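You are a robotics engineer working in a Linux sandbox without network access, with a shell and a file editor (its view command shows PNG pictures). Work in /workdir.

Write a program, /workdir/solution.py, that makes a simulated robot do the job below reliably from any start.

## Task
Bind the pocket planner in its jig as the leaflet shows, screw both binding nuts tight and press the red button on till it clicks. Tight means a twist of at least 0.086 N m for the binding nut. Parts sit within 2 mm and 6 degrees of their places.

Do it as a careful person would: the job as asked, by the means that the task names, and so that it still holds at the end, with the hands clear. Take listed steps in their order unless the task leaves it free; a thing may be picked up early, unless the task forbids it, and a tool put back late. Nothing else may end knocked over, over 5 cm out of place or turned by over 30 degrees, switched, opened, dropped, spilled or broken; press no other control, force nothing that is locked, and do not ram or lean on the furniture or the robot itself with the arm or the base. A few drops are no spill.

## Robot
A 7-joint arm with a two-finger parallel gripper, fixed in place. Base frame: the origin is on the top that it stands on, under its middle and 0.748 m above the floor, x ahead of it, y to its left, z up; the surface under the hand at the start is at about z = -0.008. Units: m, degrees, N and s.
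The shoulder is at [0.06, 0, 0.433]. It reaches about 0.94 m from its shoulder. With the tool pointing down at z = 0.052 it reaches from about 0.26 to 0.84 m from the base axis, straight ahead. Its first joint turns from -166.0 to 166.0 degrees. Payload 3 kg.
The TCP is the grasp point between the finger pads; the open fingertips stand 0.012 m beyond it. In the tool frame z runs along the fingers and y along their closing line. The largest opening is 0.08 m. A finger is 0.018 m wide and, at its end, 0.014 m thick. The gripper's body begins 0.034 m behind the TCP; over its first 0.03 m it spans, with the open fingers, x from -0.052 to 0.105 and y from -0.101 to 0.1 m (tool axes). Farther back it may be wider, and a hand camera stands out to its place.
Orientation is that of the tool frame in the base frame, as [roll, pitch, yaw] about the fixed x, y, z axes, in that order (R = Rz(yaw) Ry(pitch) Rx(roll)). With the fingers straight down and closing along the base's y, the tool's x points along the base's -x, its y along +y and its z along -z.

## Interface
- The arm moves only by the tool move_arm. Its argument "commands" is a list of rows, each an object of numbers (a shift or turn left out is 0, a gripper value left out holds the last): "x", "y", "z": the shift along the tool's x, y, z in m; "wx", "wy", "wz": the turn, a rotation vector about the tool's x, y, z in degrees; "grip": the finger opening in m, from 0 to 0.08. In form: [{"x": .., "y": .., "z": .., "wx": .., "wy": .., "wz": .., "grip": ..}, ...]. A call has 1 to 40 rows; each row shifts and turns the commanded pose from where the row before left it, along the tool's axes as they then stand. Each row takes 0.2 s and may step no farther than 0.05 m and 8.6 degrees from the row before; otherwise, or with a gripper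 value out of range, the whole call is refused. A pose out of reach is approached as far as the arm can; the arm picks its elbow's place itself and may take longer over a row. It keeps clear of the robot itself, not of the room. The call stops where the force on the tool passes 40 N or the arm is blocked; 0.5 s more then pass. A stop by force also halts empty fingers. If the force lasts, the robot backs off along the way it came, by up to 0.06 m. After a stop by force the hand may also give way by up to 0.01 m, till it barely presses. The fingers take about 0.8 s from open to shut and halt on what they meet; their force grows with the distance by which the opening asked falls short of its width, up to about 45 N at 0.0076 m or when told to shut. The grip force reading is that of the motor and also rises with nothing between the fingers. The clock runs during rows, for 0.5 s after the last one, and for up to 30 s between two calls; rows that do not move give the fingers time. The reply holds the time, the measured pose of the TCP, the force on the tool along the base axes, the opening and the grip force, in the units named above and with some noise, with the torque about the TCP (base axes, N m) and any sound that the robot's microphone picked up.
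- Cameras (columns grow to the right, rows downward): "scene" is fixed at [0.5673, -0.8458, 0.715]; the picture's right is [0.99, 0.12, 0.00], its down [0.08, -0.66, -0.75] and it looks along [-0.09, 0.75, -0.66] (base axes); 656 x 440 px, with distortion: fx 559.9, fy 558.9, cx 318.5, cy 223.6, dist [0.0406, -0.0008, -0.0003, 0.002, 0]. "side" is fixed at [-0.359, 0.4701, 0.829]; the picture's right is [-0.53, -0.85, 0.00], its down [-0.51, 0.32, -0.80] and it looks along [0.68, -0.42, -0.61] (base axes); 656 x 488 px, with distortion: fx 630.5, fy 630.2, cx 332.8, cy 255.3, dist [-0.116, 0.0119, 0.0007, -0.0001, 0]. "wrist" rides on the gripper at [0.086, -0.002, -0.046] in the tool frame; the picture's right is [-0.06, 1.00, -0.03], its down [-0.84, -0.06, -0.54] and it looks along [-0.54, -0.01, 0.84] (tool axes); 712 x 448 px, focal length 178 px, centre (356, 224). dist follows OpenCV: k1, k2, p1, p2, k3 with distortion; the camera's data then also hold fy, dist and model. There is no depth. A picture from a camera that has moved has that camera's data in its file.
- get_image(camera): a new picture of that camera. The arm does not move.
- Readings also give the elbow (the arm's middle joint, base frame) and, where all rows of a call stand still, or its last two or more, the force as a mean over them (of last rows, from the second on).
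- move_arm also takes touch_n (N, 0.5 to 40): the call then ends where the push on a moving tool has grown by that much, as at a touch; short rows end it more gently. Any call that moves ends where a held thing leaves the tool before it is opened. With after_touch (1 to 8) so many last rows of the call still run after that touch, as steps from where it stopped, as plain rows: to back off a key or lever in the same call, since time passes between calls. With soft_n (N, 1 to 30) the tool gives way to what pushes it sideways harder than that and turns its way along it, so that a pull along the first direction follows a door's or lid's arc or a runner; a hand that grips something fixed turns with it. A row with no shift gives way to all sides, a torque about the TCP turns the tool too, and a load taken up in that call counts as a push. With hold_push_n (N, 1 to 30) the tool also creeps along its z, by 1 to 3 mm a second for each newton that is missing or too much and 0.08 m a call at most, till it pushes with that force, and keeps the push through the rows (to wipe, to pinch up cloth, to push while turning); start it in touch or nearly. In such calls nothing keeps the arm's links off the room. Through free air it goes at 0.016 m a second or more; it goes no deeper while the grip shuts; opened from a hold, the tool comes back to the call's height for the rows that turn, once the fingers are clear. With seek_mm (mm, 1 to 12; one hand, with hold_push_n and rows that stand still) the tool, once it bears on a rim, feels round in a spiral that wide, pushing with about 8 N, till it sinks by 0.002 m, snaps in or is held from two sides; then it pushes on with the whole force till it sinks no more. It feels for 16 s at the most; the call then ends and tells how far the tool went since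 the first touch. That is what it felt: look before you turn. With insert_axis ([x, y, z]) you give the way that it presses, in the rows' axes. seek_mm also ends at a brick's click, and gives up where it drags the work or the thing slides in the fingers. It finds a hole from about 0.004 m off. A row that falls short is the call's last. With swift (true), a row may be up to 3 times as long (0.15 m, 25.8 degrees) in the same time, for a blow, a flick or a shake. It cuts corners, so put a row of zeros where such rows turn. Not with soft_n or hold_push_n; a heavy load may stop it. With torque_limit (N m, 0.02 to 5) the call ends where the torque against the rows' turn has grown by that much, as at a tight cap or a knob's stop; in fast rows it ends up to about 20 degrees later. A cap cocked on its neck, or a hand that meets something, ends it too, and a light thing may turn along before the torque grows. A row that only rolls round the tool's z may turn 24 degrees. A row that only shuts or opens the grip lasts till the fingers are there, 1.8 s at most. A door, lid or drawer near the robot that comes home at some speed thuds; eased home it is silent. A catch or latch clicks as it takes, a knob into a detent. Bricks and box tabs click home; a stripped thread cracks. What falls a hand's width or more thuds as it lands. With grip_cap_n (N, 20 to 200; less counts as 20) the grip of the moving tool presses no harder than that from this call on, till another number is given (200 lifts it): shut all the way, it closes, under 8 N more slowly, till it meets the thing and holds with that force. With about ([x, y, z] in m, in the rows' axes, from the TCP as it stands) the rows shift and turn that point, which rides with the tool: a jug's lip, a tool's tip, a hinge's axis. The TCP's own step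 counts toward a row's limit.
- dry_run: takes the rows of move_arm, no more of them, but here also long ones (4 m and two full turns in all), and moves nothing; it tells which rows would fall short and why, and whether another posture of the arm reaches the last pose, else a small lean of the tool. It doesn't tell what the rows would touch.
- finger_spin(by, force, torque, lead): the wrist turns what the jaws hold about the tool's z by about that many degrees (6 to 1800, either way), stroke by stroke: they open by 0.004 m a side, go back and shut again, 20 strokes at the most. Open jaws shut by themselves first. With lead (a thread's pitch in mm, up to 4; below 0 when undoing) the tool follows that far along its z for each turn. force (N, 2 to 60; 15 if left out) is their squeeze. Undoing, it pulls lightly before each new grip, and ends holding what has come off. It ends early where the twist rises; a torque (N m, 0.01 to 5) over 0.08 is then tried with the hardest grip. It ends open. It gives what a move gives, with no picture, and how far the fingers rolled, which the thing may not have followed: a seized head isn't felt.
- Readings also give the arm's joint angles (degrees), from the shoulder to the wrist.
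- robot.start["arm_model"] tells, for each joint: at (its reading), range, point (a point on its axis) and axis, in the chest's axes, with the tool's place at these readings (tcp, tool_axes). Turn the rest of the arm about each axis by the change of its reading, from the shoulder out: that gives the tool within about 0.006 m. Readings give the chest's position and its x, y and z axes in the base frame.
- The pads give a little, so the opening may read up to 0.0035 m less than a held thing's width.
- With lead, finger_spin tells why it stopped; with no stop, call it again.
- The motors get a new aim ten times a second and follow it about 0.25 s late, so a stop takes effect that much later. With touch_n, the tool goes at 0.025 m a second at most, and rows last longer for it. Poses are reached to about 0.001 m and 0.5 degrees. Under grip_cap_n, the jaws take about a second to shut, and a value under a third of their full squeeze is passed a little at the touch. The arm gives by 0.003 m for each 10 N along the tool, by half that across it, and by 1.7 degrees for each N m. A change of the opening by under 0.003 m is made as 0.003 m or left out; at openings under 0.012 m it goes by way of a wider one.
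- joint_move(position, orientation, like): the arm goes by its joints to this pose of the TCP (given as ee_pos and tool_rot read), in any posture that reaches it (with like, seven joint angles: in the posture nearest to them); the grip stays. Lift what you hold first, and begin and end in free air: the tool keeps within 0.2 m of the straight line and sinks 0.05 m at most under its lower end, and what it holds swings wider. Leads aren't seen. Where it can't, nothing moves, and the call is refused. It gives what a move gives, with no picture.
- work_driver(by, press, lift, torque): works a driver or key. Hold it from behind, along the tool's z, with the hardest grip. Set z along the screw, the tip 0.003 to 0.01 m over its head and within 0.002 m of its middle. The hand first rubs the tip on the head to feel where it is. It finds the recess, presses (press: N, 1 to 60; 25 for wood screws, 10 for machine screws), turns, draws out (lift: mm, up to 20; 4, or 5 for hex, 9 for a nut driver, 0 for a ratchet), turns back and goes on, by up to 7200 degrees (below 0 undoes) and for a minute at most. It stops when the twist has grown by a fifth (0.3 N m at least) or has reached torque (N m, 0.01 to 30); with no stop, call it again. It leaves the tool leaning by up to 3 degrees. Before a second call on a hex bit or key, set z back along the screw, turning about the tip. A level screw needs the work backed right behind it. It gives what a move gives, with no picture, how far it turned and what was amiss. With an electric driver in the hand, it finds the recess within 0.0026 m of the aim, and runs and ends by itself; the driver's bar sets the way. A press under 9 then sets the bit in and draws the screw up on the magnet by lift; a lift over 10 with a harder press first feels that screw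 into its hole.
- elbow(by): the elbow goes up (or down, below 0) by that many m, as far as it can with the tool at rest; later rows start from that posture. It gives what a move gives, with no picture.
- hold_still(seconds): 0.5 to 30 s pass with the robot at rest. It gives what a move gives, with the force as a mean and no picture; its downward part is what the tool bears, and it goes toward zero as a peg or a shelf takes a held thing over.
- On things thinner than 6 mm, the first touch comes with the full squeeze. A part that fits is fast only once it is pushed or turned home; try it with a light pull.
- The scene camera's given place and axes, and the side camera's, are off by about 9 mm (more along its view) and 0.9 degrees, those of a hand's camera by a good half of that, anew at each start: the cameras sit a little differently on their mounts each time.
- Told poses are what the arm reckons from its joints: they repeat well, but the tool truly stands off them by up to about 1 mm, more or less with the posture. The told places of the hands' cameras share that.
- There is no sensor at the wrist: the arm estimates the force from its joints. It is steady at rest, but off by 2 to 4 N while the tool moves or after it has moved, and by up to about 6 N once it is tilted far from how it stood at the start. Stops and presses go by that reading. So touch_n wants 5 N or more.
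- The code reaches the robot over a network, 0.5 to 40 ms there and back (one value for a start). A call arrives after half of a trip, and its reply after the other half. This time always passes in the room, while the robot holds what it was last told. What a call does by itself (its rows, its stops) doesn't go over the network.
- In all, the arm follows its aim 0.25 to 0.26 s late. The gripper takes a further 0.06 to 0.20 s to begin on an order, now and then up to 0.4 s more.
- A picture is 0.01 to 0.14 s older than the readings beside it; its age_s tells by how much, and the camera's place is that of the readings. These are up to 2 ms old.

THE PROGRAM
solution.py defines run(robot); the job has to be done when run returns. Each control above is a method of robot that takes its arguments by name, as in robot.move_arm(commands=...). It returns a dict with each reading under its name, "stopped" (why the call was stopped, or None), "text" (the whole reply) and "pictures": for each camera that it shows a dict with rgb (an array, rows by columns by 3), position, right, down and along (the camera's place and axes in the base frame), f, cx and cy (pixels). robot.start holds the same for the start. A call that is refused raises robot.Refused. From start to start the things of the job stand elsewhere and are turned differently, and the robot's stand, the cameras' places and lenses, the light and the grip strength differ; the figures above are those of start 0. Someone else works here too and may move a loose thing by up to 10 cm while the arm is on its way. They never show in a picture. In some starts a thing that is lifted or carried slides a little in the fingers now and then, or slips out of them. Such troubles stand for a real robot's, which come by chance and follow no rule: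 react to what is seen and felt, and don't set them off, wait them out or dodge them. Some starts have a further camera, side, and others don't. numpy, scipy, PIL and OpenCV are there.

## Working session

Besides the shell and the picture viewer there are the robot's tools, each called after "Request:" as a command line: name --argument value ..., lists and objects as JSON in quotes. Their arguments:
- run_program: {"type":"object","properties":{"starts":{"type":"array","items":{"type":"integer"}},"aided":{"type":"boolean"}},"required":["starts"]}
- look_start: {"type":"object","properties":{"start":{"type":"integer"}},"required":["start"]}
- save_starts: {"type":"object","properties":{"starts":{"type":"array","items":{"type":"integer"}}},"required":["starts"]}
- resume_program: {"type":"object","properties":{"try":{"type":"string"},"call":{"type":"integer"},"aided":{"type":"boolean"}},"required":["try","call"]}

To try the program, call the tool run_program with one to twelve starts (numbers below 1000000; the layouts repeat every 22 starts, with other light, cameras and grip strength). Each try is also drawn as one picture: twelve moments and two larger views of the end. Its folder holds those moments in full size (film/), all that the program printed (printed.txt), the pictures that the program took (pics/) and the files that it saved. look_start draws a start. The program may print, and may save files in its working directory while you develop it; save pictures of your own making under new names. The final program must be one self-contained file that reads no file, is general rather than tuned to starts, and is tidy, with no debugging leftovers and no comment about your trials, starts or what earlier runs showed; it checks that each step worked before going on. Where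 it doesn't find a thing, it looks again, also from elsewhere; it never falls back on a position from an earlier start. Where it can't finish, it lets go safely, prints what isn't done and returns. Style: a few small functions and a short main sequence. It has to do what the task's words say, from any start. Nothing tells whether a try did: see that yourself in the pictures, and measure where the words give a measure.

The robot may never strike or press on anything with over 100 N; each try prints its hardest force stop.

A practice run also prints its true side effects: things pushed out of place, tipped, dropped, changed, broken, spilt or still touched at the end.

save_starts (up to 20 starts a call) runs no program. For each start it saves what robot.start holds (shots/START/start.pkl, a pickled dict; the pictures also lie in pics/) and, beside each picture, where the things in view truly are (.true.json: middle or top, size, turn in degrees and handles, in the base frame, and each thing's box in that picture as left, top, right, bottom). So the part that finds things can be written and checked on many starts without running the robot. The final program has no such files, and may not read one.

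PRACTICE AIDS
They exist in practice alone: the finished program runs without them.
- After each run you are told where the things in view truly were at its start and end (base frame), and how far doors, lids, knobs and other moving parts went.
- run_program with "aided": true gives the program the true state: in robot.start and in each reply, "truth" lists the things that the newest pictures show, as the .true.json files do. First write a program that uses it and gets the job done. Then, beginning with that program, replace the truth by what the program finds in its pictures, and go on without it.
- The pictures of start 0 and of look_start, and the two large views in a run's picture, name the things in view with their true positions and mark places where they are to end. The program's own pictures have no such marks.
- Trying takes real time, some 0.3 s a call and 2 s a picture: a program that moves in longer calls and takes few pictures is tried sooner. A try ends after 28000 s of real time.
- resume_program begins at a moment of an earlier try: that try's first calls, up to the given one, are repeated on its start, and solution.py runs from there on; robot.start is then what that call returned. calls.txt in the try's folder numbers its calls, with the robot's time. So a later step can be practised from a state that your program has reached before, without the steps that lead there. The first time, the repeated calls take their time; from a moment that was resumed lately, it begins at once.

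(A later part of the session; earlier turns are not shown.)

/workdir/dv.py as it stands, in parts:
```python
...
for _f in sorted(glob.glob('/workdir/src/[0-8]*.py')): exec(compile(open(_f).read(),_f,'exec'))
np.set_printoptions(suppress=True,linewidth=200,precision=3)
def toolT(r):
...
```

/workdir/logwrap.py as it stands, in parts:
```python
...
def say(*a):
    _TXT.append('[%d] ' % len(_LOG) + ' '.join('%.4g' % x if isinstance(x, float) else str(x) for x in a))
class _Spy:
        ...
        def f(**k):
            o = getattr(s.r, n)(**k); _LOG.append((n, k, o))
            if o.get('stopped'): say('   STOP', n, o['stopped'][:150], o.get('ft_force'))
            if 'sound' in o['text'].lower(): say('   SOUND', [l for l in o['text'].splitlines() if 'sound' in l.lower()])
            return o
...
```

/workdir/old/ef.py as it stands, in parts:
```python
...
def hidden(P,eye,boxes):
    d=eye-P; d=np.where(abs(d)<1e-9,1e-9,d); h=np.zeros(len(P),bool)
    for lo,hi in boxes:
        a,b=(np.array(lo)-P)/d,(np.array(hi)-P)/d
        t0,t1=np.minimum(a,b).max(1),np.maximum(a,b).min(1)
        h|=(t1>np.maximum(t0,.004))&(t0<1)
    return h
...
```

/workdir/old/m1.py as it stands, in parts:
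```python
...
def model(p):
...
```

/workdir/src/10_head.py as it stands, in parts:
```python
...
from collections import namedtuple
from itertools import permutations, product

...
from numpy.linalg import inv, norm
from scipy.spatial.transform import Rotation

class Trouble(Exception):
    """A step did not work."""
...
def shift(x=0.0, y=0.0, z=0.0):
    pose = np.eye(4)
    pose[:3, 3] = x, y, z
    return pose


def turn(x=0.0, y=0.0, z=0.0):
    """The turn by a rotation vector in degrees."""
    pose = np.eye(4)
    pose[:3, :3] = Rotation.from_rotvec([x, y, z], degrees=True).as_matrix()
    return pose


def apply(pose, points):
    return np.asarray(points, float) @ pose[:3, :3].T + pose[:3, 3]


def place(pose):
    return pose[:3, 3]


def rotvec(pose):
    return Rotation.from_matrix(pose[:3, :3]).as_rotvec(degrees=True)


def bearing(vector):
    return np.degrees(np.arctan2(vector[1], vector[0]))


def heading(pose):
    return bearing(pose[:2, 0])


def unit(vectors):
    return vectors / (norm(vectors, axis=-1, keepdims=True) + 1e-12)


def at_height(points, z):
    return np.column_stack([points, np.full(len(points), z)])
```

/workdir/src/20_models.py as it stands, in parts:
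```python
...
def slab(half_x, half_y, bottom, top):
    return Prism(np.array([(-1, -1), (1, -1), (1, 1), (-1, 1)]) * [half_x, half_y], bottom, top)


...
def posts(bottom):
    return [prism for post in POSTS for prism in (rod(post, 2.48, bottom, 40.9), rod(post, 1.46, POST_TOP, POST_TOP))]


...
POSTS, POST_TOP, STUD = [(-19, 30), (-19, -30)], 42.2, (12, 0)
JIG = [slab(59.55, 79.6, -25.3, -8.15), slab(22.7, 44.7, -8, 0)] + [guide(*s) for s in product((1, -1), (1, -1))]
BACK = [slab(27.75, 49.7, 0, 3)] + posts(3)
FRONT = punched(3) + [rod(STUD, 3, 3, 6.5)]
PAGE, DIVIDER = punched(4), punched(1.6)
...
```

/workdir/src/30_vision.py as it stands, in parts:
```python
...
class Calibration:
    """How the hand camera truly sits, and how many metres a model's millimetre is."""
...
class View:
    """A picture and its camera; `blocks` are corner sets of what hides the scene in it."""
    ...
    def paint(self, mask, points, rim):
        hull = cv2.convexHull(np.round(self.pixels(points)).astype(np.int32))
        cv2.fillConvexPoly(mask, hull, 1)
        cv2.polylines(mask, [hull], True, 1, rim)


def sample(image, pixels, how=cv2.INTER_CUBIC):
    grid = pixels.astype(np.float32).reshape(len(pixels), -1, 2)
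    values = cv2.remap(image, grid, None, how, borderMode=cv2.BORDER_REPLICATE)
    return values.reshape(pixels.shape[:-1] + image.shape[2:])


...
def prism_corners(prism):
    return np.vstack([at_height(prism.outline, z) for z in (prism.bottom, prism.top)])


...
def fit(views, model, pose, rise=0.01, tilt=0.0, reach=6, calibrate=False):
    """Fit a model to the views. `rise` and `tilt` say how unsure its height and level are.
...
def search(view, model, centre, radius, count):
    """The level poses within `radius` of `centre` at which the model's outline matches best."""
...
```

```bash
cd /workdir && python - <<'EOF'
s=open('src/10_head.py').read()
s=s.replace("from itertools import permutations, product","from itertools import product").replace("from scipy.spatial","from scipy.optimize import linear_sum_assignment\nfrom scipy.spatial")
s+='''def levelled(pose):
    return shift(*place(pose)) @ turn(z=heading(pose))


def slant(pose):
    return np.degrees(np.arccos(min(pose[2, 2], 1)))


def apart(first, second):
    """The level distance between two poses."""
    return norm((place(first) - place(second))[:2])


def raised(pose, height):
    return shift(z=height) @ pose


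'''
open('src/10_head.py','w').write(s)
s=open('src/20_models.py').read()
s=s.rstrip('\n')+'''

# Rough tints: log of red / green, log of blue / green, a third of the log of brightness.
TINTS = {"cover": (-0.35, 0.3, -0.7), "page": (0.04, -0.09, 0), "pink": (0.92, 0.14, -0.1),
         "purple": (0.63, 0.78, -0.2), "green": (-0.6, -1.08, -0.3), "yellow": (0.3, -1.78, -0.1),
         "orange": (0.91, -1.35, -0.1)}
DIVIDERS = list(TINTS)[2:]
Sheet = namedtuple("Sheet", "name colour model")


'''
open('src/20_models.py','w').write(s)
s=open('src/30_vision.py').read()
s+='''def quality(found):
    return found.body + found.detail


def both_ways(poses):
    return [pose @ turn(z=flip) for pose in poses for flip in (0, 180)]


def tints_at(view, points):
    """The tint at each point, NaN where it is hidden."""
    pixels = view.pixels(points)
    shade = np.log(sample(view.light, pixels, cv2.INTER_LINEAR) + 0.01)
    tints = np.stack([shade[..., 0] - shade[..., 1], shade[..., 2] - shade[..., 1], shade.max(-1) / 3], -1)
    return np.where(sample(view.hidden, pixels, cv2.INTER_NEAREST)[..., None], np.nan, tints)


def sheet_tint(view, pose):
    """The tint of a sheet's face, or None if it is hidden or not of one colour."""
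    face = at_height(list(product(range(-12, 21, 4), range(-42, 43, 6))), 2) * view.calibration.mm
    tints = tints_at(view, apply(pose, face))
    tints = tints[np.isfinite(tints[:, 0])]
    if len(tints) < len(face) / 2:
        return None
    tint = np.median(tints, 0)
    return tint if np.percentile(norm((tints - tint)[:, :2], axis=1), 70) < 0.22 else None


def see_sheets(views, centre, radius):
    """Fits and tints of the sheets in some distant views, each sheet once."""
    seen, kept = [], []
    for view in views:
        for guess in search(view, PAGE, centre, radius, 24):
            found = max((fit([view], DIVIDER, pose, tilt=4, reach=3) for pose in both_ways([guess])), key=quality)
            seen.append((found, sheet_tint(view, found.pose)))
    for found, tint in sorted(seen, key=lambda pair: -quality(pair[0]) - pair[0].body):
        if found.body > 0.7 and tint is not None and all(apart(found.pose, f.pose) > 0.03 for f, _ in kept):
            kept.append((found, tint))
    return kept


def stereo_points(first, second):
    """Where the features that two views share are."""
    sift = cv2.SIFT_create(contrastThreshold=0.02)
    (spots, looks), (twins, twin_looks) = (sift.detectAndCompute(v.rgb, 1 - v.hidden) for v in (first, second))
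    pairs = [a for a, b in cv2.BFMatcher().knnMatch(looks, twin_looks, k=2) if a.distance < 0.8 * b.distance]
    rays = first.rays(np.array([spots[pair.queryIdx].pt for pair in pairs]))
    others = second.rays(np.array([twins[pair.trainIdx].pt for pair in pairs]))
    base, normals = place(second.pose) - place(first.pose), np.cross(rays, others)
    depths = (np.cross(base, others) * normals).sum(1) / (normals ** 2).sum(1)
    return (place(first.pose) + rays * depths[:, None])[(abs(unit(normals) @ base) < 0.003) & (depths > 0.1)]


def leaning_plane(points, desk):
    """The leaning plane that holds the most points: origin on the desk, y up it, z out of its face."""
    a, b, c = points[np.random.default_rng(0).integers(len(points), size=(3, 1000))]
    normals = unit(np.cross(b - a, c - a))
    near = (abs(((points[:, None] - a) * normals).sum(2)) < 0.004) & (abs(abs(normals[:, 2]) - 0.5) < 0.3)
    face = points[near[:, near.sum(0).argmax()]]
    if len(face) < 20:
        return None
    normal = np.linalg.svd(face - face.mean(0))[2][2]
    normal *= np.sign(normal[2])
    pose = shift(*face.mean(0)) @ turn(z=bearing(normal) + 90) @ turn(x=np.degrees(np.arccos(normal[2])))
    return pose @ shift(y=(desk - pose[2, 3]) / pose[2, 1])


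def read_dividers(views, leaflet):
    """The colours that the leaflet's steps 4, 6, 8, 10 and 12 add, or None if they can't be read."""
    steps = np.array([(0, 0.243), (0.142, 0.243), (-0.142, 0.154), (0, 0.154), (0.142, 0.154)])
    patch = steps[:, None] + np.array(list(product((-0.005, 0, 0.005), repeat=2)))
    inks, readings = np.array([TINTS[colour][:2] for colour in DIVIDERS]), []
    for x, y in product(np.arange(-0.2, 0.2, 0.004), np.arange(-0.024, 0.025, 0.004)):
        points = apply(leaflet @ shift(x, y), at_height(patch.reshape(-1, 2), 0)).reshape(5, -1, 3)
        tints = np.array([tints_at(view, points)[..., :2] for view in views])
        costs = np.nan_to_num(norm(tints[..., None, :] - inks, axis=-1).mean(2), nan=1).min(0)
        readings.append((costs[linear_sum_assignment(costs ** 2)].mean(), linear_sum_assignment(costs ** 2)[1]))
    cost, order = min(readings, key=lambda reading: reading[0])
    say('read', cost, order)
    return [DIVIDERS[index] for index in order] if cost < 0.8 else None


'''
open('src/30_vision.py','w').write(s)
EOF
cat > src/40_arm.py <<'EOF'
# ---------------------------------------------------------------- moving

SHOULDER = np.array([0.06, 0, 0.433])
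DOWN = turn(x=180)
FINGERTIP = 0.012
PALM = np.array(list(product((-0.025, 0.02), (-0.1, 0, 0.1), (-0.034, -0.064))))
BRACKETS = np.array(list(product((-0.052, 0.105), (-0.025, 0.025), (-0.034, -0.064))))


def hand_at(position, yaw, lean=0.0):
    """The tool pointing down with its camera toward `yaw`; a positive lean raises the camera."""
    return shift(*position) @ turn(z=yaw) @ DOWN @ turn(y=lean)


def azimuth(pose):
    return bearing(place(pose) - SHOULDER)


def distance(pose):
    return apart(pose, shift(*SHOULDER))


def polar(angle, radius, z):
    return np.array([SHOULDER[0] + radius * np.cos(np.radians(angle)), radius * np.sin(np.radians(angle)), z])


def overstretched(hand):
    wrist = apply(inv(hand), SHOULDER) + [0, 0, 0.207]
    return np.hypot(norm(wrist[:2]) - 0.088, wrist[2]) > 0.715


def fingers(opening):
    """The corners of both fingers in the tool's frame."""
    section = [(0, FINGERTIP), (0.014, FINGERTIP), (0, -0.04), (0.028, -0.04)]
    return np.array([[(x, side * (opening / 2 + y), z) for x in (-0.009, 0.009) for y, z in section]
                     for side in (1, -1)])


class Arm:
    """The robot's controls, worked by poses in the base frame."""

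    def __init__(self, robot):
        self.robot, self.reply, self.calibration = robot, robot.start, Calibration()
        self.aim = self.pose

    @property
    def pose(self):
        angles = Rotation.from_euler("xyz", self.reply["tool_rot"], degrees=True)
        return shift(*self.reply["ee_pos"]) @ turn(*angles.as_rotvec(degrees=True))

    def path(self, goals, step=0.04, twist=8):
        """Poses along straight lines through the goals, turning the way that the wrist has room."""
        path, wrist = [self.aim], self.reply["joint angles"][6]
        for goal in goals:
            start = path[-1]
            spin = (heading(goal) - heading(start) + 180) % 360 - 180
            wrist += azimuth(goal) - azimuth(start)
            if not -225 < wrist - spin < 135:
                spin += 360 * np.sign(wrist - spin)
            wrist -= spin
            way, rest = place(goal) - place(start), rotvec(inv(turn(z=spin) @ start) @ goal)
            count = int(max(norm(way) / step, (abs(spin) + norm(rest)) / twist)) + 1
            path += [shift(*place(start) + t * way) @ turn(z=t * spin) @ shift(*-place(start)) @ start
                     @ turn(*t * rest) for t in np.arange(1, count + 1) / count]
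        return path

    def rows(self, goals, step, twist):
        path = self.path(goals, step, twist)
        steps = [inv(a) @ b for a, b in zip(path, path[1:])]
        return [dict(zip(("x", "y", "z", "wx", "wy", "wz"), map(float, [*place(s), *rotvec(s)]))) for s in steps]

    def try_move(self, *goals, step=0.04, rest=0, **options):
        """Go through the goals; false if something stopped the tool on its way."""
        rows = self.rows(goals, step, 8) + [{"x": 0}] * rest
        for first in range(0, len(rows), 40):
            self.reply = self.robot.move_arm(commands=rows[first:first + 40], **options)
            if self.reply["stopped"]:
                self.aim = self.pose
                return False
        self.aim = goals[-1]
        return True

    def move(self, *goals, **options):
        """Go through the goals in free air and come to rest."""
        arrived = self.try_move(*goals, rest=2, **options)
        miss = inv(self.aim) @ self.pose
        if not arrived or norm(place(miss)) > 0.006 or norm(rotvec(miss)) > 4:
            self.aim = self.pose
            raise Trouble(self.reply["stopped"] or "the arm fell short")

    def feel(self, goal, force=5):
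        """Creep toward the goal; false if the tool met something first."""
        return self.try_move(goal, step=0.0012, rest=1, touch_n=force)

    def reaches(self, *goals):
        return "fall short" not in self.robot.dry_run(commands=self.rows(goals, 0.2, 30))["text"]

    def settle(self, goal):
        """Come down onto the goal from just above it until friction in the joints leaves little error."""
        lead = np.zeros(2)
        for _ in range(5):
            self.move(shift(*lead, 0.008) @ goal, shift(*lead) @ goal)
            error = (place(self.pose) - place(goal))[:2]
            say('      settle', error * 1e3)
            if norm(error) < 0.00035:
                return
            lead -= 0.6 * error

    def stir(self, centre):
        """Circle round `centre` in a shrinking spiral."""
        radii = np.linspace(0.0024, 0.0006, 18)
        self.try_move(centre, *[shift(r * np.cos(k), r * np.sin(k)) @ centre for k, r in enumerate(radii)], centre)

    def grip(self, opening, force=20):
        self.reply = self.robot.move_arm(commands=[{"grip": float(np.clip(opening, 0, 0.08))}], grip_cap_n=force)
        return self.reply["opening"]

    def look(self):
        """A picture from the hand camera."""
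        blocks = [apply(self.pose, block) for block in (*fingers(self.reply["opening"]), PALM[::2])]
        return View(self.robot.get_image(camera="wrist")["pictures"]["wrist"], self.calibration, blocks)


EOF
cat > src/50_place.py <<'EOF'
# ---------------------------------------------------------------- the workplace

OVERVIEW_HEIGHT = 0.42


class Workplace:
    """Where the jig, the leaflet and the loose sheets are, and safe ways between them."""

    def __init__(self, arm):
        self.arm, self.jig, self.leaflet = arm, None, None
        self.tints, self.loose, self.stack = dict(TINTS), [], 0

    @property
    def mm(self):
        return self.arm.calibration.mm

    @property
    def desk(self):
        return self.jig[2, 3] - 28 * self.mm

    def from_above(self, target, back, swing=0.0):
        """A picture from high up, `back` metres nearer to the robot than the target."""
        angle, radius = azimuth(target) + swing, max(distance(target), 0.47) - back
        self.arm.move(raised(self.arm.aim, max(0.38 - self.arm.aim[2, 3], 0)),
                      hand_at(polar(angle, radius, OVERVIEW_HEIGHT), angle + 180, 10))
        return self.arm.look()

    def overview(self, swing=0.0):
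        return [self.from_above(self.jig, back, swing) for back in (0, 0.12, 0.2)]

    def find_work(self):
        """The middle of the sheets that the cameras show at the start."""
        views = [View(picture, Calibration()) for picture in self.arm.robot.start["pictures"].values()]
        sheets = [found for found, _ in see_sheets(views, np.array([0.35, 0, 0.01]), 0.7) if found.body > 0.85]
        say('work', len(sheets))
        return shift(*np.median([place(found.pose) for found in sheets], 0)) if sheets else self.arm.pose

    def find_jig(self, work):
        for back, swing in (0.1, 0), (0.2, 0), (0.1, 12), (0.1, -12):
            view = self.from_above(work, back, swing)
            guesses = search(view, JIG, np.array([*place(work)[:2], 0.02]), 0.4, 8)
            found = max((fit([view], JIG, guess, rise=0.03, reach=3) for guess in guesses), key=quality, default=None)
            if found and found.body > 0.8 and found.detail > 0.5:
                return found.pose
        raise Trouble("the jig is not to be seen")

    def see_jig(self, view, rise=0.0):
        """Bring the jig's pose up to date from a view; false if the view doesn't show it."""
        def fitted(guess):
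            clear = view.hidden.copy()
            if self.stack:
                view.paint(view.hidden, apply(guess, prism_corners(slab(29, 59, 0, self.stack)) * self.mm), 3)
            found, view.hidden = fit([view], JIG, guess, rise=rise, reach=8), clear
            return found

        found = fitted(self.jig)
        if found.body < 0.85:
            guesses = search(view, JIG, place(self.jig), 0.13, 6)
            found = max([found, *map(fitted, guesses)], key=quality)
        say('    jig', err(found.pose, self.jig)[[0, 1, 2, 5]], found.body, found.detail)
        if found.body < 0.65:
            return False
        self.jig = max(both_ways([found.pose]), key=lambda pose: pose[:3, 0] @ self.jig[:3, 0])
        return True

    def touch_bed(self, yaw):
        """The height of the jig's bed, felt with the shut fingers."""
        self.arm.grip(0)
        self.arm.move(hand_at(place(self.jig) + [0, 0, 0.045], yaw))
        self.arm.feel(raised(self.arm.aim, -0.07))
        height = self.arm.pose[2, 3] - FINGERTIP
        self.arm.move(raised(self.arm.aim, 0.05))
        self.arm.grip(0.08)
        return height

    def calibrate(self):
        """Measure the camera's mount and the parts' scale on the jig; false if the views disagree."""
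        arm, yaw = self.arm, azimuth(self.jig) + 180
        arm.move(hand_at(place(self.jig) + [0, 0, 0.22], yaw, 20))
        views = [arm.look()]
        if not self.see_jig(views[0], rise=0.03):
            return False
        eye = place(views[0].pose)
        scale = (eye[2] - self.touch_bed(yaw)) / (eye[2] - self.jig[2, 3])
        self.jig[:3, 3] = eye + (place(self.jig) - eye) * scale
        arm.calibration.mm *= scale
        for height, spin in (0.13, 0), (0.06, 0), (0.1, -60), (0.1, 40), (0.1, 130):
            arm.move(hand_at(place(self.jig) + [0, 0, height], yaw + spin))
            views.append(arm.look())
            for reach in 16, 5:
                self.jig = levelled(fit(views, JIG, self.jig, rise=0, tilt=0.1, reach=reach, calibrate=True).pose)
        checks = [fit([view], JIG, self.jig, rise=0, reach=3) for view in views]
        say('cal', self.mm * 1e3, place(self.jig) * 1e3, place(arm.calibration.mount) * 1e3, rotvec(arm.calibration.mount), np.array([(c.body, apart(c.pose, self.jig) * 1e3) for c in checks]).T.ravel())
        return all(check.body > 0.65 and apart(check.pose, self.jig) < 0.0015 for check in checks)

    def survey(self):
        """Find the jig and the leaflet; gives the order of the dividers that the leaflet shows."""
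        work = self.find_work()
        for _ in range(4):
            self.arm.calibration = Calibration()
            self.jig = work = self.find_jig(work)
            if self.calibrate():
                break
        else:
            raise Trouble("the jig could not be measured")
        for swing in 0, 10, -10:
            views = self.overview(swing)
            points = np.vstack([stereo_points(*pair) for pair in zip(views, views[1:])])
            points = points[(points[:, 2] > self.desk + 0.05) & (norm(points - place(self.jig), axis=1) < 0.5)]
            self.leaflet = leaning_plane(points, self.desk) if len(points) else None
            say('leaflet', len(points), self.leaflet is not None and (heading(self.leaflet), 90 - slant(self.leaflet), apply(inv(levelled(self.leaflet)), place(self.jig))))
            order = self.leaflet is not None and read_dividers(views, self.leaflet)
            if order and self.take_stock(views):
                self.jig = max(both_ways([self.jig]), key=lambda pose: pose[:3, 0] @ self.leaflet[:3, 0])
                return order
        raise Trouble("the leaflet and the sheets could not be made out")

    def take_stock(self, views):
        """Tell the twelve sheets apart and learn how their colours look here; false if some are missing."""
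        seen = see_sheets(views, place(self.jig) - [0, 0, 0.012], 0.5)
        colours = ["cover"] * 2 + ["page"] * 5 + DIVIDERS
        if len(seen) < len(colours):
            return False
        costs = np.array([[norm(tint - TINTS[colour]) ** 2 - quality(found) - found.body for found, tint in seen]
                          for colour in colours])
        chosen = [(colour, *seen[index]) for colour, index in zip(colours, linear_sum_assignment(costs)[1])]
        say('stock', len(seen), [(c, int(f.body * 100), int(f.detail * 100), round(float(norm(t - TINTS[c])), 2)) for c, f, t in chosen], [(int(f.body * 100), int(f.detail * 100)) for f, t in seen if not any(f is c[1] for c in chosen)])
        self.loose = [(colour, found.pose) for colour, found, _ in chosen]
        self.tints = {colour: np.mean([tint for c, _, tint in chosen if c == colour], 0) for colour in TINTS}
        return True

    def colour_of(self, tint):
        return tint is not None and min(self.tints, key=lambda colour: norm(self.tints[colour] - tint))

    def clear(self, hand):
        """Whether the hand's body keeps off the leaflet."""
        corners = apply(inv(self.leaflet) @ hand, np.vstack([PALM, BRACKETS]))
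        return not ((corners[:, 2] < 0.008) & (abs(corners[:, 0]) < 0.27)).any()

    def route(self, goal):
        """Up, across at the least safe height, and down to the goal."""
        for height in self.desk + np.array([0.095, 0.13, 0.17, 0.22]):
            ends = [raised(pose, max(height - pose[2, 3], 0)) for pose in (self.arm.aim, goal)]
            if all(self.clear(pose) for pose in self.arm.path(ends) if pose[2, 3] > height - 0.001):
                break
        return [*ends, goal]

    def travel(self, goal):
        self.arm.move(*self.route(goal))

    def view_of(self, target, yaw=None, height=0.1):
        """A picture from close above the target."""
        for rise in np.arange(4) * 0.03:
            hand = hand_at(place(target), azimuth(target) + 180 if yaw is None else yaw) @ shift(-0.045)
            spot = polar(azimuth(hand), np.clip(distance(hand), 0.27, 0.72), target[2, 3] + height + rise)
            hand = hand_at(spot, heading(hand), 12)
            if self.clear(hand):
                break
        self.travel(hand)
        return self.arm.look()


EOF
cat > src/60_sheets.py <<'EOF'
# ---------------------------------------------------------------- stacking the sheets

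Grasp = namedtuple("Grasp", "side offset lean roll skew")
MARGIN = 0.008


def grasps(offsets, leans, rolls, skews):
    """Ways to pinch a sheet across its width, the plainest first."""
    ranges = [sorted({sign * value for value in values for sign in (1, -1)})
              for values in (offsets, leans, rolls, skews)]
    return sorted((Grasp(*values) for values in product((-90, 90), *ranges)),
                  key=lambda g: (g.side > 0) + abs(g.offset) / 11 + abs(g.lean) / 7 + abs(g.roll) / 2 + abs(g.skew) / 5)


NEAT_GRASPS = grasps((0, 12, 23), (0, 10, 20), (0, 4, 8, 12), (0,))
ROUGH_GRASPS = grasps((0, 12, 23, 34), (0, 10, 20, 28, 35), (0, 4, 8, 12, 16), (0, 14, 26))
DITHER = np.array([(0, 0), (0, 0), (1, 0), (-0.5, 0.9), (-0.5, -0.9), (0, 0), (-1, 0), (0.5, 0.9), (0.5, -0.9),
                   (1.5, 0.9), (-1.5, 0.9), (0, -1.7), (0, 1.7), (1.5, -0.9), (-1.5, -0.9)]) * 0.0007


class Stacker:
    """Fetches the sheets and lays them in the jig."""

    def __init__(self, work):
        self.work, self.arm = work, work.arm
        self.seat, self.spare = np.eye(4), []

    def stack_pose(self, height):
        return self.work.jig @ self.seat @ shift(z=height * self.work.mm)

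    def recognise(self, view, sheet, expected):
        """The pose of the loose sheet of this kind that a close view shows nearest to where it is expected."""
        guesses = both_ways([expected, *search(view, PAGE, place(expected), 0.12, 5)])
        tilts = [turn(x, y) for x, y in ((0, 0), (14, 0), (-14, 0), (0, 14), (0, -14))]
        fits = [fit([view], sheet.model, guess @ tilt, tilt=15, reach=8) for guess in guesses for tilt in tilts]
        say('    recognise', sorted({(int(apart(f.pose, expected) * 200) * 5, int(f.body * 20) * 5, int(f.detail * 10) * 10) for f in fits if f.body > .7}))
        fits = [found for found in fits if found.body > 0.7 and found.detail > 0.45
                and apart(found.pose, self.work.jig) > 0.004
                and self.work.colour_of(sheet_tint(view, found.pose)) == sheet.colour]
        return max(fits, key=lambda found: quality(found) - 5 * apart(found.pose, expected)).pose if fits else None

    def find(self, sheet):
        """Look for a sheet where its kind was last seen, and over the whole desk if it isn't there."""
        work = self.work
        for swing in 0, 10, -10, None:
            places = [pose for colour, pose in work.loose if colour == sheet.colour]
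            for expected in sorted(places, key=lambda pose: abs(distance(pose) - 0.48)):
                pose = self.recognise(work.view_of(expected), sheet, expected)
                if pose is not None:
                    work.loose = [entry for entry in work.loose if apart(entry[1], pose) > 0.02]
                    return pose
            if swing is not None:
                seen = see_sheets(work.overview(swing), place(work.jig) - [0, 0, 0.012], 0.5)
                work.loose = [(work.colour_of(tint), found.pose) for found, tint in seen
                              if apart(found.pose, work.jig) > 0.015]
        raise Trouble(f"the {sheet.name} is not to be seen")

    def opening(self, grasp):
        skew = np.radians(abs(grasp.skew))
        return min(56 * self.work.mm / np.cos(skew) + 0.018 * np.tan(skew) + MARGIN, 0.08)

    def hand_for(self, sheet, pose, grasp, neighbours):
        """The tool's pose for a grasp, or None if there is no room for it."""
        work, mm, top = self.work, self.work.mm, sheet.model[0].top
        hand = (pose @ shift(0, grasp.offset * mm, top * mm) @ turn(z=grasp.side + grasp.skew) @ DOWN
                @ turn(y=grasp.lean) @ turn(x=grasp.roll) @ shift(z=-FINGERTIP))
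        hand = raised(hand, -28 * mm * abs(hand[:3, 1] @ pose[:3, 2]))
        floor = apply(pose, prism_corners(sheet.model[0]) * mm)[:, 2].min() - 0.007 * self.on_riser(pose)
        tips = apply(hand, fingers(self.opening(grasp)).reshape(-1, 3))
        sink = min(0.0035, tips[:, 2].min() - floor)
        hand, tips = raised(hand, -sink), tips - [0, 0, sink]
        boxes = [(work.jig, JIG[0])] + [(other, PAGE[0]) for other in neighbours]
        bumps = any(((abs(local[:, :2]) < box.outline.max(0) + 1).all(1) & (local[:, 2] < box.top)).any()
                    for other, box in boxes for local in [apply(inv(other), tips) / mm])
        highest = apply(inv(hand) @ pose, np.vstack([prism_corners(prism) for prism in sheet.model]) * mm)[:, 2].min()
        roomy = apply(hand, BRACKETS)[:, 2].min() > work.desk + 0.024 and highest > -0.0345 and work.clear(hand)
        return hand if sink > 0.0012 and roomy and not bumps and not overstretched(hand) else None

    def on_riser(self, pose):
        return slant(pose) < 2 and abs(pose[2, 3] - self.work.desk - 16 * self.work.mm) < 0.003

    def plan(self, sheet, pose, choices, goals):
        """The first grasp with which the arm can take the sheet to one of the goals."""
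        for neighbours in [other for _, other in self.work.loose], []:
            for grasp in choices:
                hand = self.hand_for(sheet, pose, grasp, neighbours)
                if hand is None:
                    continue
                ends = [(goal, goal @ inv(pose) @ hand) for goal in goals]
                way = [*self.work.route(hand), raised(hand, 0.07)]
                for goal, end in ends if self.arm.reaches(*way) else ():
                    if self.work.clear(end) and self.arm.reaches(*way, raised(end, 0.07), end):
                        say('  plan', grasp, 'r', distance(pose), 'tilt', np.degrees(pose[2, :2]), 'z', (pose[2, 3] - self.work.desk) / self.work.mm)
                        return grasp, hand, goal
        return None

    def pick(self, sheet, pose, grasp, hand):
        """Pinch the sheet after a last look at it; gives its pose in the tool's frame."""
        arm = self.arm
        arm.grip(self.opening(grasp))
        self.work.travel(raised(hand, 0.04))
        found = fit([arm.look()], sheet.model, pose, rise=0.002, tilt=1)
        say('    hover', err(found.pose, pose), found.body, found.detail)
        if found.body < 0.6:
            raise Trouble(f"the {sheet.name} has moved")
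        hand = found.pose @ inv(pose) @ hand
        arm.move(raised(hand, 0.012))
        if not arm.feel(hand):
            arm.move(raised(arm.aim, 0.0004))
        if abs(arm.grip(0) - 58 * self.work.mm) > 0.012:
            raise Trouble(f"the fingers missed the {sheet.name}")
        return inv(arm.pose) @ found.pose

    def see_held(self, view, sheet, held):
        """Measure anew how the sheet sits in the fingers, and blot it out of the view."""
        hand = self.arm.pose
        found = fit([view], sheet.model, hand @ held, tilt=5)
        if found.body < 0.8:
            guesses = [hand @ held @ shift(y=slide) @ turn(z=skew) @ turn(x=dip)
                       for slide, skew, dip in product((0, 0.008, -0.008), (0, 12, -12, 24, -24), (0, 12, -12))]
            found = max((fit([view], sheet.model, guess, tilt=15, reach=12) for guess in guesses), key=quality)
        say('    held', err(inv(hand) @ found.pose, held), found.body, found.detail)
        if found.body < 0.6:
            raise Trouble(f"the {sheet.name} is not seen in the fingers")
        for prism in slab(28, 59, 0, sheet.model[0].top), *sheet.model:
            view.paint(view.hidden, apply(found.pose, prism_corners(prism) * self.work.mm), 5)
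        return inv(hand) @ found.pose

    def put_down(self, held, pose):
        self.work.travel(raised(pose, 0.012) @ inv(held))
        self.arm.feel(pose @ inv(held))
        self.release()

    def release(self):
        self.arm.grip(self.arm.reply["opening"] + MARGIN)
        self.arm.move(raised(self.arm.aim, 0.04))

    def fetch(self, sheet):
        """Get the sheet into a neat grasp, by way of a free riser if it lies awkwardly."""
        for _ in range(3):
            pose = self.find(sheet)
            neat = self.plan(sheet, pose, NEAT_GRASPS, [self.stack_pose(self.work.stack)])
            plan = neat or self.plan(sheet, pose, ROUGH_GRASPS, both_ways(self.spare))
            if not plan:
                break
            held = self.pick(sheet, pose, *plan[:2])
            if neat:
                if self.on_riser(pose):
                    self.spare = sorted(self.spare + [levelled(pose)], key=lambda p: abs(distance(p) - 0.5))[:3]
                return held
            self.arm.move(raised(self.arm.aim, 0.03))
            self.put_down(self.see_held(self.arm.look(), sheet, held), plan[2])
            self.work.loose.append((sheet.colour, plan[2]))
        raise Trouble(f"the {sheet.name} is out of reach")

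    def line_up(self, sheet, held, height, dither):
        """Hold the sheet level and exactly over its place; gives how it sits in the fingers."""
        for _ in range(4):
            self.arm.settle(shift(*dither) @ self.stack_pose(height) @ inv(held))
            held = self.look_down(sheet, held)
            miss = inv(shift(*dither) @ self.stack_pose(height)) @ self.arm.pose @ held
            say('    lined', err(miss, np.eye(4)))
            if norm(place(miss)[:2]) < 0.0005 and norm(rotvec(miss)) < 1:
                break
        return held

    def look_down(self, sheet, held):
        """Measure the held sheet and the jig, going higher if the jig isn't where it was."""
        for rise in 0.05, 0.12, None:
            view = self.arm.look()
            held = self.see_held(view, sheet, held)
            if self.work.see_jig(view):
                return held
            if rise:
                self.work.travel(hand_at(place(self.arm.aim) + [0, 0, rise], heading(self.arm.aim), 150 * rise))
        raise Trouble("the jig is not to be seen")

    def lower(self, held, entry):
        """Lower the sheet to the stack, easing it past the posts' shoulders; false if it is blocked."""
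        arm = self.arm
        tips = apply(arm.pose, fingers(arm.reply["opening"])[:, ::4].reshape(-1, 3))[:, 2].min()
        bottom = min((arm.pose @ held)[2, 3], tips if self.work.stack else tips + 0.007)
        goal = raised(arm.aim, self.stack_pose(self.work.stack)[2, 3] + 0.0006 - bottom)
        for _ in range(5):
            arm.feel(goal)
            left = arm.pose[2, 3] - goal[2, 3]
            say('    lower left', left * 1e3, 'depth', (self.stack_pose(entry)[2, 3] - (arm.pose @ held)[2, 3]) * 1e3)
            if left < 0.002:
                return True
            if (arm.pose @ held)[2, 3] > self.stack_pose(entry - 4)[2, 3]:
                return False
            arm.stir(raised(goal, left + 0.002))
        return False

    def lay(self, sheet, held):
        """Carry the sheet to the jig and lower it between the guides or onto the posts."""
        entry = POST_TOP if self.work.stack else GUIDE_TOP
        self.work.travel(self.stack_pose(60) @ inv(held))
        held = self.look_down(sheet, held)
        self.work.travel(self.stack_pose(60) @ inv(held))
        for dither in DITHER:
            held = self.line_up(sheet, held, entry + 4, dither)
            above = self.arm.aim
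            if self.lower(held, entry):
                held = self.see_held(self.arm.look(), sheet, held)
                miss = inv(self.stack_pose(self.work.stack)) @ self.arm.pose @ held
                say('    down', err(miss, np.eye(4)))
                if slant(miss) < 3:
                    return self.release()
            self.arm.move(raised(self.arm.aim, above[2, 3] - self.arm.aim[2, 3]), step=0.005)
        raise Trouble(f"the {sheet.name} does not go into its place")

    def check(self, sheet):
        """Whether the sheet lies flat in its place; notes where the posts stand in the jig."""
        work = self.work
        view = work.view_of(work.jig, heading(self.arm.aim))
        work.see_jig(view)
        found = fit([view], sheet.model, self.stack_pose(work.stack), tilt=5, reach=4)
        miss = inv(self.stack_pose(work.stack)) @ found.pose
        standing = fit([view], posts(work.stack + sheet.model[0].top), self.stack_pose(0), rise=0, reach=2)
        say('    check', err(miss, np.eye(4)), found.body, found.detail, work.colour_of(sheet_tint(view, found.pose)), 'posts', err(standing.pose, work.jig)[[0, 1, 5]], standing.body, standing.detail)
        if standing.detail > 0.45 and apart(standing.pose, work.jig) < 0.0013:
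            self.seat = inv(work.jig) @ standing.pose
        return found.body > 0.6 and norm(place(miss)) < 0.003 and slant(miss) < 2.5

    def add(self, sheet):
        for _ in range(4):
            try:
                say('==', sheet.name)
                self.lay(sheet, self.fetch(sheet))
                if self.check(sheet):
                    self.work.stack += sheet.model[0].top
                    return
            except Trouble as trouble:
                say('TROUBLE', trouble)
                if self.arm.reply["gripper_force"] > 10 and self.arm.reply["opening"] > .04:
                    break
        raise Trouble(f"the {sheet.name} is not in the jig")


EOF
sed -i 's/^POSTS, POST_TOP, STUD = \(.*\), (12, 0)$/POSTS, POST_TOP, STUD, GUIDE_TOP = \1, (12, 0), 5/' src/20_models.py
cat > src/90_main.py <<'EOF'
def run(robot):
    work = Workplace(Arm(robot))
    order = work.survey()
    stacker = Stacker(work)
    sheets = [Sheet("back cover", "cover", BACK)]
    for colour in order:
        sheets += [Sheet("page block", "page", PAGE), Sheet(f"{colour} divider", colour, DIVIDER)]
    for sheet in sheets + [Sheet("front cover", "cover", FRONT)]:
        stacker.add(sheet)
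    say('STATE', repr([a.tolist() for a in (work.jig, work.leaflet, stacker.seat, work.arm.calibration.mount)] + [float(work.mm), work.stack]))
EOF
cat >> logwrap.py <<'EOF'
def err(a, b):
    d = inv(b) @ a; return np.r_[place(d) * 1e3, rotvec(d)]
EOF
sed -i 's/^np.set_printoptions(suppress=True,linewidth=200,precision=3)/say=print\n&/' dv.py
echo 'cat src/*.py logwrap.py > solution.py && python -c "import solution"' > build.sh; sh build.sh
```

```text
(no output)
```

Request:
run_program --starts '[15,16]' --aided true

```text
start 15: the program ran to its end; ended at 130 s after 73 calls; force stops 0; side effects: none; picture: runs/010_start15/film.png
truly, at the start (base frame, m): binding jig middle [0.535, -0.038, 0.017], turned -42.0 degrees; back cover middle [0.349, -0.036, 0.038], turned 126.0 degrees; page block middle [0.34, 0.224, 0.018], turned 121.0 degrees; pink divider middle [0.628, -0.329, 0.017], turned 151.0 degrees; page block middle [0.408, 0.155, 0.018], turned 150.0 degrees; purple divider middle [0.552, -0.272, 0.017], turned 120.0 degrees; page block middle [0.699, -0.378, 0.018], turned 136.0 degrees; green divider middle [0.794, -0.269, 0.017], turned -7.0 degrees; page block middle [0.236, 0.123, 0.018], turned 126.0 degrees; yellow divider middle [0.712, -0.208, 0.017], turned -23.0 degrees; page block middle [0.475, 0.079, 0.018], turned 147.0 degrees; orange divider middle [0.648, -0.154, 0.017], turned -36.0 degrees; front cover middle [0.296, 0.049, 0.02], turned 134.0 degrees; binding nut middle [0.372, -0.132, 0.013], turned -25.0 degrees; binding nut middle [0.418, -0.204, 0.013], turned 103.0 degrees; cover button middle [0.395, -0.161, 0.012], turned -90.0 degrees
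truly, at the end (base frame, m): binding jig middle [0.535, -0.038, 0.017], turned -42.0 degrees; back cover middle [0.535, -0.038, 0.051], turned -42.0 degrees; page block middle [0.34, 0.224, 0.018], turned 121.0 degrees; pink divider middle [0.628, -0.329, 0.017], turned 151.0 degrees; page block middle [0.408, 0.155, 0.018], turned 150.0 degrees; purple divider middle [0.552, -0.272, 0.017], turned 120.0 degrees; page block middle [0.699, -0.378, 0.018], turned 136.0 degrees; green divider middle [0.794, -0.269, 0.017], turned -7.0 degrees; page block middle [0.236, 0.123, 0.018], turned 126.0 degrees; yellow divider middle [0.712, -0.208, 0.017], turned -23.0 degrees; page block middle [0.475, 0.079, 0.018], turned 147.0 degrees; orange divider middle [0.648, -0.154, 0.017], turned -36.0 degrees; front cover middle [0.296, 0.049, 0.02], turned 134.0 degrees; binding nut middle [0.372, -0.132, 0.013], turned -25.0 degrees; binding nut middle [0.418, -0.204, 0.013], turned 103.0 degrees; cover button middle [0.395, -0.161, 0.012], turned -90.0 degrees
950, in run
    try: _run(_Spy(robot))
         ~~~~^^^^^^^^^^^^^
  File "solution.py", line 922, in run
    stacker.add(sheet)
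    ~~~~~~~~~~~^^^^^^^
  File "solution.py", line 911, in add
    raise Trouble(f"the {sheet.name} is not in the jig")
<run_path>.Trouble: the back cover is not in the jig

start 16: the program ran to its end; ended at 316 s after 213 calls; force stops 0; side effects: none; picture: runs/010_start16/film.png
truly, at the start (base frame, m): binding jig middle [0.35, 0.378, 0.007], turned 8.0 degrees; back cover middle [0.212, 0.276, 0.029], turned 10.0 degrees; page block middle [0.029, 0.403, 0.009], turned -20.0 degrees; pink divider middle [0.699, 0.398, 0.008], turned 163.0 degrees; page block middle [0.696, 0.257, 0.009], turned -17.0 degrees; purple divider middle [0.603, 0.255, 0.008], turned -18.0 degrees; page block middle [0.213, 0.408, 0.009], turned -8.0 degrees; green divider middle [0.608, 0.401, 0.008], turned -13.0 degrees; page block middle [0.031, 0.26, 0.009], turned -10.0 degrees; yellow divider middle [0.504, 0.263, 0.008], turned 10.0 degrees; page block middle [0.125, 0.267, 0.009], turned 10.0 degrees; orange divider middle [0.514, 0.407, 0.008], turned -9.0 degrees; front cover middle [0.12, 0.406, 0.011], turned -9.0 degrees; binding nut middle [0.308, 0.193, -0.004], turned -166.0 degrees; binding nut middle [0.38, 0.244, 0.004], turned -37.0 degrees; cover button middle [0.419, 0.233, 0.003], turned 162.0 degrees
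truly, at the end (base frame, m): binding jig middle [0.35, 0.378, 0.007], turned 8.0 degrees; back cover middle [0.351, 0.379, 0.04], turned 8.0 degrees; page block middle [0.351, 0.379, 0.029], turned 8.0 degrees; pink divider middle [0.351, 0.375, 0.027], turned 8.0 degrees; page block middle [0.696, 0.257, 0.009], turned -17.0 degrees; purple divider middle [0.352, 0.375, 0.032], turned 8.0 degrees; page block middle [0.351, 0.379, 0.024], turned 8.0 degrees; green divider middle [0.608, 0.401, 0.008], turned -13.0 degrees; page block middle [0.031, 0.26, 0.009], turned -10.0 degrees; yellow divider middle [0.504, 0.263, 0.008], turned 10.0 degrees; page block middle [0.351, 0.379, 0.035], turned 9.0 degrees; orange divider middle [0.514, 0.407, 0.008], turned -9.0 degrees; front cover middle [0.12, 0.406, 0.011], turned -9.0 degrees; binding nut middle [0.308, 0.193, -0.004], turned -166.0 degrees; binding nut middle [0.38, 0.244, 0.004], turned -37.0 degrees; cover button middle [0.419, 0.233, 0.003], turned 162.0 degrees
, in run
    try: _run(_Spy(robot))
         ~~~~^^^^^^^^^^^^^
  File "solution.py", line 922, in run
    stacker.add(sheet)
    ~~~~~~~~~~~^^^^^^^
  File "solution.py", line 911, in add
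    raise Trouble(f"the {sheet.name} is not in the jig")
<run_path>.Trouble: the green divider is not in the jig
```

```bash
cd /workdir && for s in 15 16; do cat runs/010_start$s/log.txt | cut -c1-330 | grep -v "changed by as\|settle" | head -60; done
```

```text
[1] work 11
[5]     jig [-0.63 -2.76 -5.11  0.08] 0.9773 0.8913
[21] cal 1.043 [535.02 -38.15  29.  ] [1.71 0.55 0.76] [ 0.27 -0.35  0.04] [0.98 1.   0.99 1.   0.98 0.9  0.11 0.17 0.14 0.14 0.32 0.16]
[27] leaflet 404 (np.float64(-47.44999001720606), np.float64(30.315796850142043), array([ 0.05, -0.12,  0.03]))
[27] read 0.3322 [0 1 2 3 4]
[27] stock 14 [('cover', 95, 37, 0.21), ('cover', 93, 72, 0.31), ('page', 99, 100, 0.16), ('page', 98, 100, 0.16), ('page', 98, 100, 0.16), ('page', 99, 100, 0.15), ('page', 96, 100, 0.22), ('pink', 93, 100, 0.53), ('purple', 91, 100, 0.31), ('green', 89, 81, 0.21), ('yellow', 92, 93, 0.36), ('orange', 91, 100, 0.36)] [(72, 25),
[27] == back cover
[29]     recognise [(0, 70, 20), (0, 75, 0), (0, 75, 10), (0, 80, 10), (0, 80, 40), (0, 90, 10), (0, 90, 20), (0, 90, 40), (0, 95, 30), (0, 95, 40), (0, 95, 60), (0, 95, 70), (90, 80, 30), (95, 75, 10), (100, 95, 10), (100, 95, 20), (155, 70, 0), (155, 75, 10), (165, 85, 0), (165, 95, 40), (165, 100, 20), (165, 100, 30), (170, 8
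[31]   plan Grasp(side=-90, offset=0, lean=0, roll=0, skew=0) r 0.291 tilt [0.06 0.07] z 17.1
[34]     hover [ 0.19 -0.86 -0.25 -0.07  0.22  0.07] 0.8208 0.5349
[39]     held [ 0.8   0.19 -0.35 -0.22 -0.04 -0.11] 0.8496 0.8986
[39]     jig [ 0.07  0.02  0.   -0.05] 1 0.8141
[46]     held [ 0.01 -0.45 -0.28 -0.   -0.06  0.02] 0.8584 0.8788
[46]     jig [-0.21 -0.34  0.    0.08] 0.9422 0.7727
[46]     lined [ 0.37  0.36 -0.02 -0.13 -0.14 -0.46]
[49]     held [ 0.02  0.28  0.    0.11 -0.07 -0.06] 0.8053 0.791
[49]     jig [ 0.2  -0.12  0.    0.01] 0.9368 0.7872
[49]     lined [-0.25  0.62  0.08 -0.12 -0.2  -0.53]
[53]     held [ 0.2   0.07  0.1  -0.    0.07  0.06] 0.823 0.7792
[53]     jig [-0.02  0.17  0.    0.03] 0.9711 0.7442
[53]     lined [ 0.43  0.    0.78 -0.12 -0.13 -0.5 ]
[54]     lower left 4.945 depth 0.3484
[57]     held [-0.27  0.21  0.34  0.39 -0.2  -0.04] 0.8496 0.9091
[57]     jig [ 0.09  0.14  0.   -0.03] 0.9364 0.7755
[57]     lined [-0.6  -0.09  0.53  0.67  0.07 -0.01]
[59]     held [ 0.12 -0.12 -0.28  0.07  0.08  0.02] 0.8673 0.8939
[59]     jig [ 0.04 -0.14  0.   -0.02] 0.9653 0.7308
[59]     lined [-0.29 -0.02  0.14  0.34  0.45  0.03]
[60]     lower left 0.2296 depth 4.795
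[61]     held [ 0.15 -0.28  0.35  0.02  0.02  0.01] 0.8158 0.7973
[61]     down [-0.05 -0.12  0.76  0.26  0.47  0.04]
[64] TROUBLE the arm fell short
[64] == back cover
[67]     recognise [(0, 70, 20), (0, 80, 20), (0, 85, 10), (0, 85, 20), (0, 90, 10), (0, 90, 20), (0, 95, 10), (0, 95, 20), (0, 100, 10), (0, 100, 20), (90, 70, 10), (90, 75, 10), (90, 90, 0), (90, 95, 0), (95, 70, 10), (95, 75, 0), (95, 80, 10), (95, 100, 10), (140, 80, 10), (140, 85, 0), (150, 95, 20), (150, 100, 0)]
[68] TROUBLE the arm fell short
[68] == back cover
[70]     recognise [(0, 70, 20), (0, 75, 10), (0, 75, 20), (0, 80, 20), (0, 85, 20), (0, 90, 10), (0, 90, 20), (0, 90, 30), (0, 95, 10), (0, 95, 20), (0, 100, 20), (15, 70, 10), (90, 75, 0), (90, 75, 10), (90, 90, 10), (90, 95, 20), (95, 70, 0), (95, 70, 10), (95, 75, 10), (95, 80, 10), (95, 90, 10), (95, 100, 0), (100, 70, 10),
[71] TROUBLE the arm fell short
[71] == back cover
[73]     recognise [(0, 70, 10), (0, 70, 20), (0, 75, 10), (0, 75, 20), (0, 80, 10), (0, 80, 20), (0, 85, 10), (0, 85, 20), (0, 95, 10), (0, 95, 20), (0, 95, 30), (0, 100, 10), (0, 100, 20), (90, 75, 10), (90, 95, 0), (90, 100, 0), (90, 100, 10), (95, 70, 10), (95, 75, 0), (95, 75, 10), (95, 80, 10), (100, 75, 20), (140, 80, 20)
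[74] TROUBLE the arm fell short
[74] Traceback (most recent call last):
  File "solution.py", line 950, in run
    try: _run(_Spy(robot))
         ~~~~^^^^^^^^^^^^^
  File "solution.py", line 922, in run
    stacker.add(sheet)
    ~~~~~~~~~~~^^^^^^^
  File "solution.py", line 911, in add
    raise Trouble(f"the {sheet.name} is not in the jig")
<run_path>.Trouble: the back cover is not in the jig

[1] work 12
[5]     jig [1.69 3.19 3.77 0.24] 0.9636 0.8033
[21] cal 1 [351.57 378.19  19.  ] [ 0.38 -5.82 15.17] [0.44 0.37 0.32] [0.96 0.99 0.98 0.89 0.99 0.92 0.2  0.07 0.18 0.15 0.04 0.03]
[27] leaflet 390 (np.float64(0.48033229377215036), np.float64(30.133779125194927), array([ 0.04, -0.12,  0.03]))
[27] read 0.3705 [0 1 2 3 4]
[27] stock 16 [('cover', 95, 66, 0.1), ('cover', 90, 43, 0.13), ('page', 96, 100, 0.21), ('page', 97, 100, 0.26), ('page', 80, 97, 0.34), ('page', 96, 100, 0.39), ('page', 95, 93, 0.22), ('pink', 90, 52, 0.17), ('purple', 87, 75, 0.2), ('green', 86, 47, 0.2), ('yellow', 90, 100, 0.21), ('orange', 88, 77, 0.3)] [(81, 12), (77, 12
[27] == back cover
[29]     recognise [(0, 70, 0), (0, 70, 10), (0, 85, 10), (0, 85, 20), (0, 90, 10), (0, 90, 20), (0, 95, 10), (0, 95, 20), (85, 80, 0), (90, 75, 0), (90, 85, 0), (90, 95, 0), (90, 95, 10), (90, 100, 0), (90, 100, 10)]
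[31]     recognise [(0, 70, 0), (0, 75, 0), (0, 75, 10), (0, 80, 0), (0, 80, 10), (0, 85, 0), (0, 85, 10), (0, 90, 0), (0, 90, 10), (0, 95, 10), (0, 95, 40), (0, 95, 50), (0, 95, 60), (85, 95, 0), (85, 95, 10), (85, 100, 0), (115, 75, 20), (120, 70, 10), (120, 75, 10), (125, 70, 10), (125, 75, 10), (125, 80, 10), (155, 80, 0), (
[33]   plan Grasp(side=-90, offset=0, lean=0, roll=0, skew=0) r 0.3152 tilt [-0.34 -0.59] z 17.99
[36]     hover [-0.15 -0.51 -1.05  0.45 -0.27  0.2 ] 0.9806 0.6353
[41]     held [-0.25  0.61 -0.18  0.04 -0.35  0.06] 0.6852 0.597
[41]     jig [-0.44 -0.16  0.    0.03] 1 0.8012
[44]     held [ 0.21 -0.12 -0.07 -0.06 -0.01 -0.02] 0.7477 0.6418
[44]     jig [-0.17 -0.16  0.   -0.11] 0.7407 0.9048
[44]     lined [ 0.29 -0.13 -0.61  0.14  0.    0.01]
[45]     lower left -0.2534 depth 4.113
[46]     held [ 0.06 -0.   -0.16 -0.02  0.    0.01] 0.7383 0.6148
[46]     down [0.3  0.28 0.72 0.12 0.   0.01]
[50]     jig [0.52 0.47 0.   0.15] 0.9909 0.4181
[50]     check [ 0.36 -0.37  0.83 -0.52 -0.14  0.05] 0.7522 0.5347 cover posts [ 0.14 -0.04 -0.13] 0.8298 0.4839
[50] == page block
[52]     recognise [(0, 100, 0), (0, 100, 100), (85, 70, 10), (85, 75, 10), (90, 90, 90), (90, 95, 10), (90, 95, 80), (90, 95, 90)]
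[54]   plan Grasp(side=-90, offset=0, lean=0, roll=0, skew=0) r 0.4362 tilt [-0.4  -0.36] z 17.36
[57]     hover [-0.35 -0.55 -0.36  0.28 -0.32  0.  ] 0.8403 0.8333
[62]     held [-0.42  0.44 -0.33 -0.22 -0.23  0.18] 0.8403 0.8462
[62]     jig [-0.46  0.07  0.   -0.06] 1 0.8065
[67]     held [ 0.28  0.18  0.24  0.1  -0.07 -0.08] 0.8475 0.8654
[67]     jig [-0.14 -0.21  0.    0.06] 0.8598 0.8824
[67]     lined [ 0.31  0.07 -0.49  0.    0.07 -0.14]
[68]     lower left -0.6092 depth 38.49
[69]     held [ 0.17 -0.63  0.35  0.84  0.18  0.15] 0.7373 0.6226
[69]     down [ 0.37  0.43  1.06  1.14 -0.05  0.01]
[73]     jig [ 0.51  0.14  0.   -0.07] 0.9909 0.8542
[73]     check [0.35 0.92 1.91 0.89 0.27 0.05] 0.9918 0.75 page posts [-0.17  0.23 -1.12] 0.7021 0.4706
[73] == pink divider
[75]     recognise [(0, 80, 40), (0, 85, 0), (0, 95, 0), (0, 95, 10), (0, 95, 100), (10, 70, 0), (10, 70, 10), (15, 70, 10), (85, 95, 0), (85, 95, 100)]
[77]   plan Grasp(side=-90, offset=0, lean=0, roll=0, skew=0) r 0.75 tilt [ 0.02 -0.01] z 16.58
[80]     hover [ 0.01  0.3  -0.52 -0.33 -0.04 -0.05] 0.9508 0.9583
[85]     held [-0.56 -0.9   1.06 -0.55 -0.96 -0.63] 0.6754 0.4038
[85]     jig [-0.22 -0.05  0.   -0.07] 1 0.8571
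[88]     held [ 0.57  1.59 -0.55  0.66  0.89  0.62] 0.7807 0.6731
[88]     jig [-0.29  0.08  0.    0.27] 0.8632 0.9655
[88]     lined [ 0.85  1.81 -0.62  0.66  0.87  0.16]
[94]     held [-0.03 -0.05 -0.19  0.   -0.11 -0.02] 0.8 0.6923
[94]     jig [ 0.27 -0.27  0.   -0.32] 0.9213 0.9655
[94]     lined [-0.36  0.57 -0.62  0.26  0.26  0.45]
[96]     held [-0.01  0.06 -0.06  0.1   0.05  0.09] 0.7217 0.6731
[96]     jig [-0.04 -0.1   0.   -0.01] 0.916 0.9667
[96]     lined [-0.28  0.31 -0.18  0.26  0.31  0.05]
[97]     lower left 0.04731 depth 31.38
[98]     held [ 0.14  0.07 -0.17 -0.15  0.11 -0.05] 0.6897 0.5192
[98]     down [0.25 0.96 3.66 0.21 0.32 0.  ]
[102]     jig [0.28 0.35 0.   0.12] 0.9818 0.8043
[102]     check [0.28 0.49 2.19 0.55 0.51 0.23] 0.9754 0.7292 pink posts [ 0.26  0.48 -0.46] 0.5652 0.6825
[102] == page block
[104]     recognise [(0, 100, 0), (0, 100, 100), (80, 70, 10), (80, 70, 20), (80, 80, 0), (85, 95, 10), (85, 95, 80)]
[106]   plan Grasp(side=-90, offset=0, lean=0, roll=0, skew=0) r 0.4044 tilt [-0.12 -0.36] z 17.63
[109]     hover [ 0.14 -0.56 -0.22  0.33 -0.27 -0.04] 0.8542 0.8167
[114]     held [-0.29  0.46 -0.32 -0.13 -0.21  0.06] 0.8487 0.8113
```

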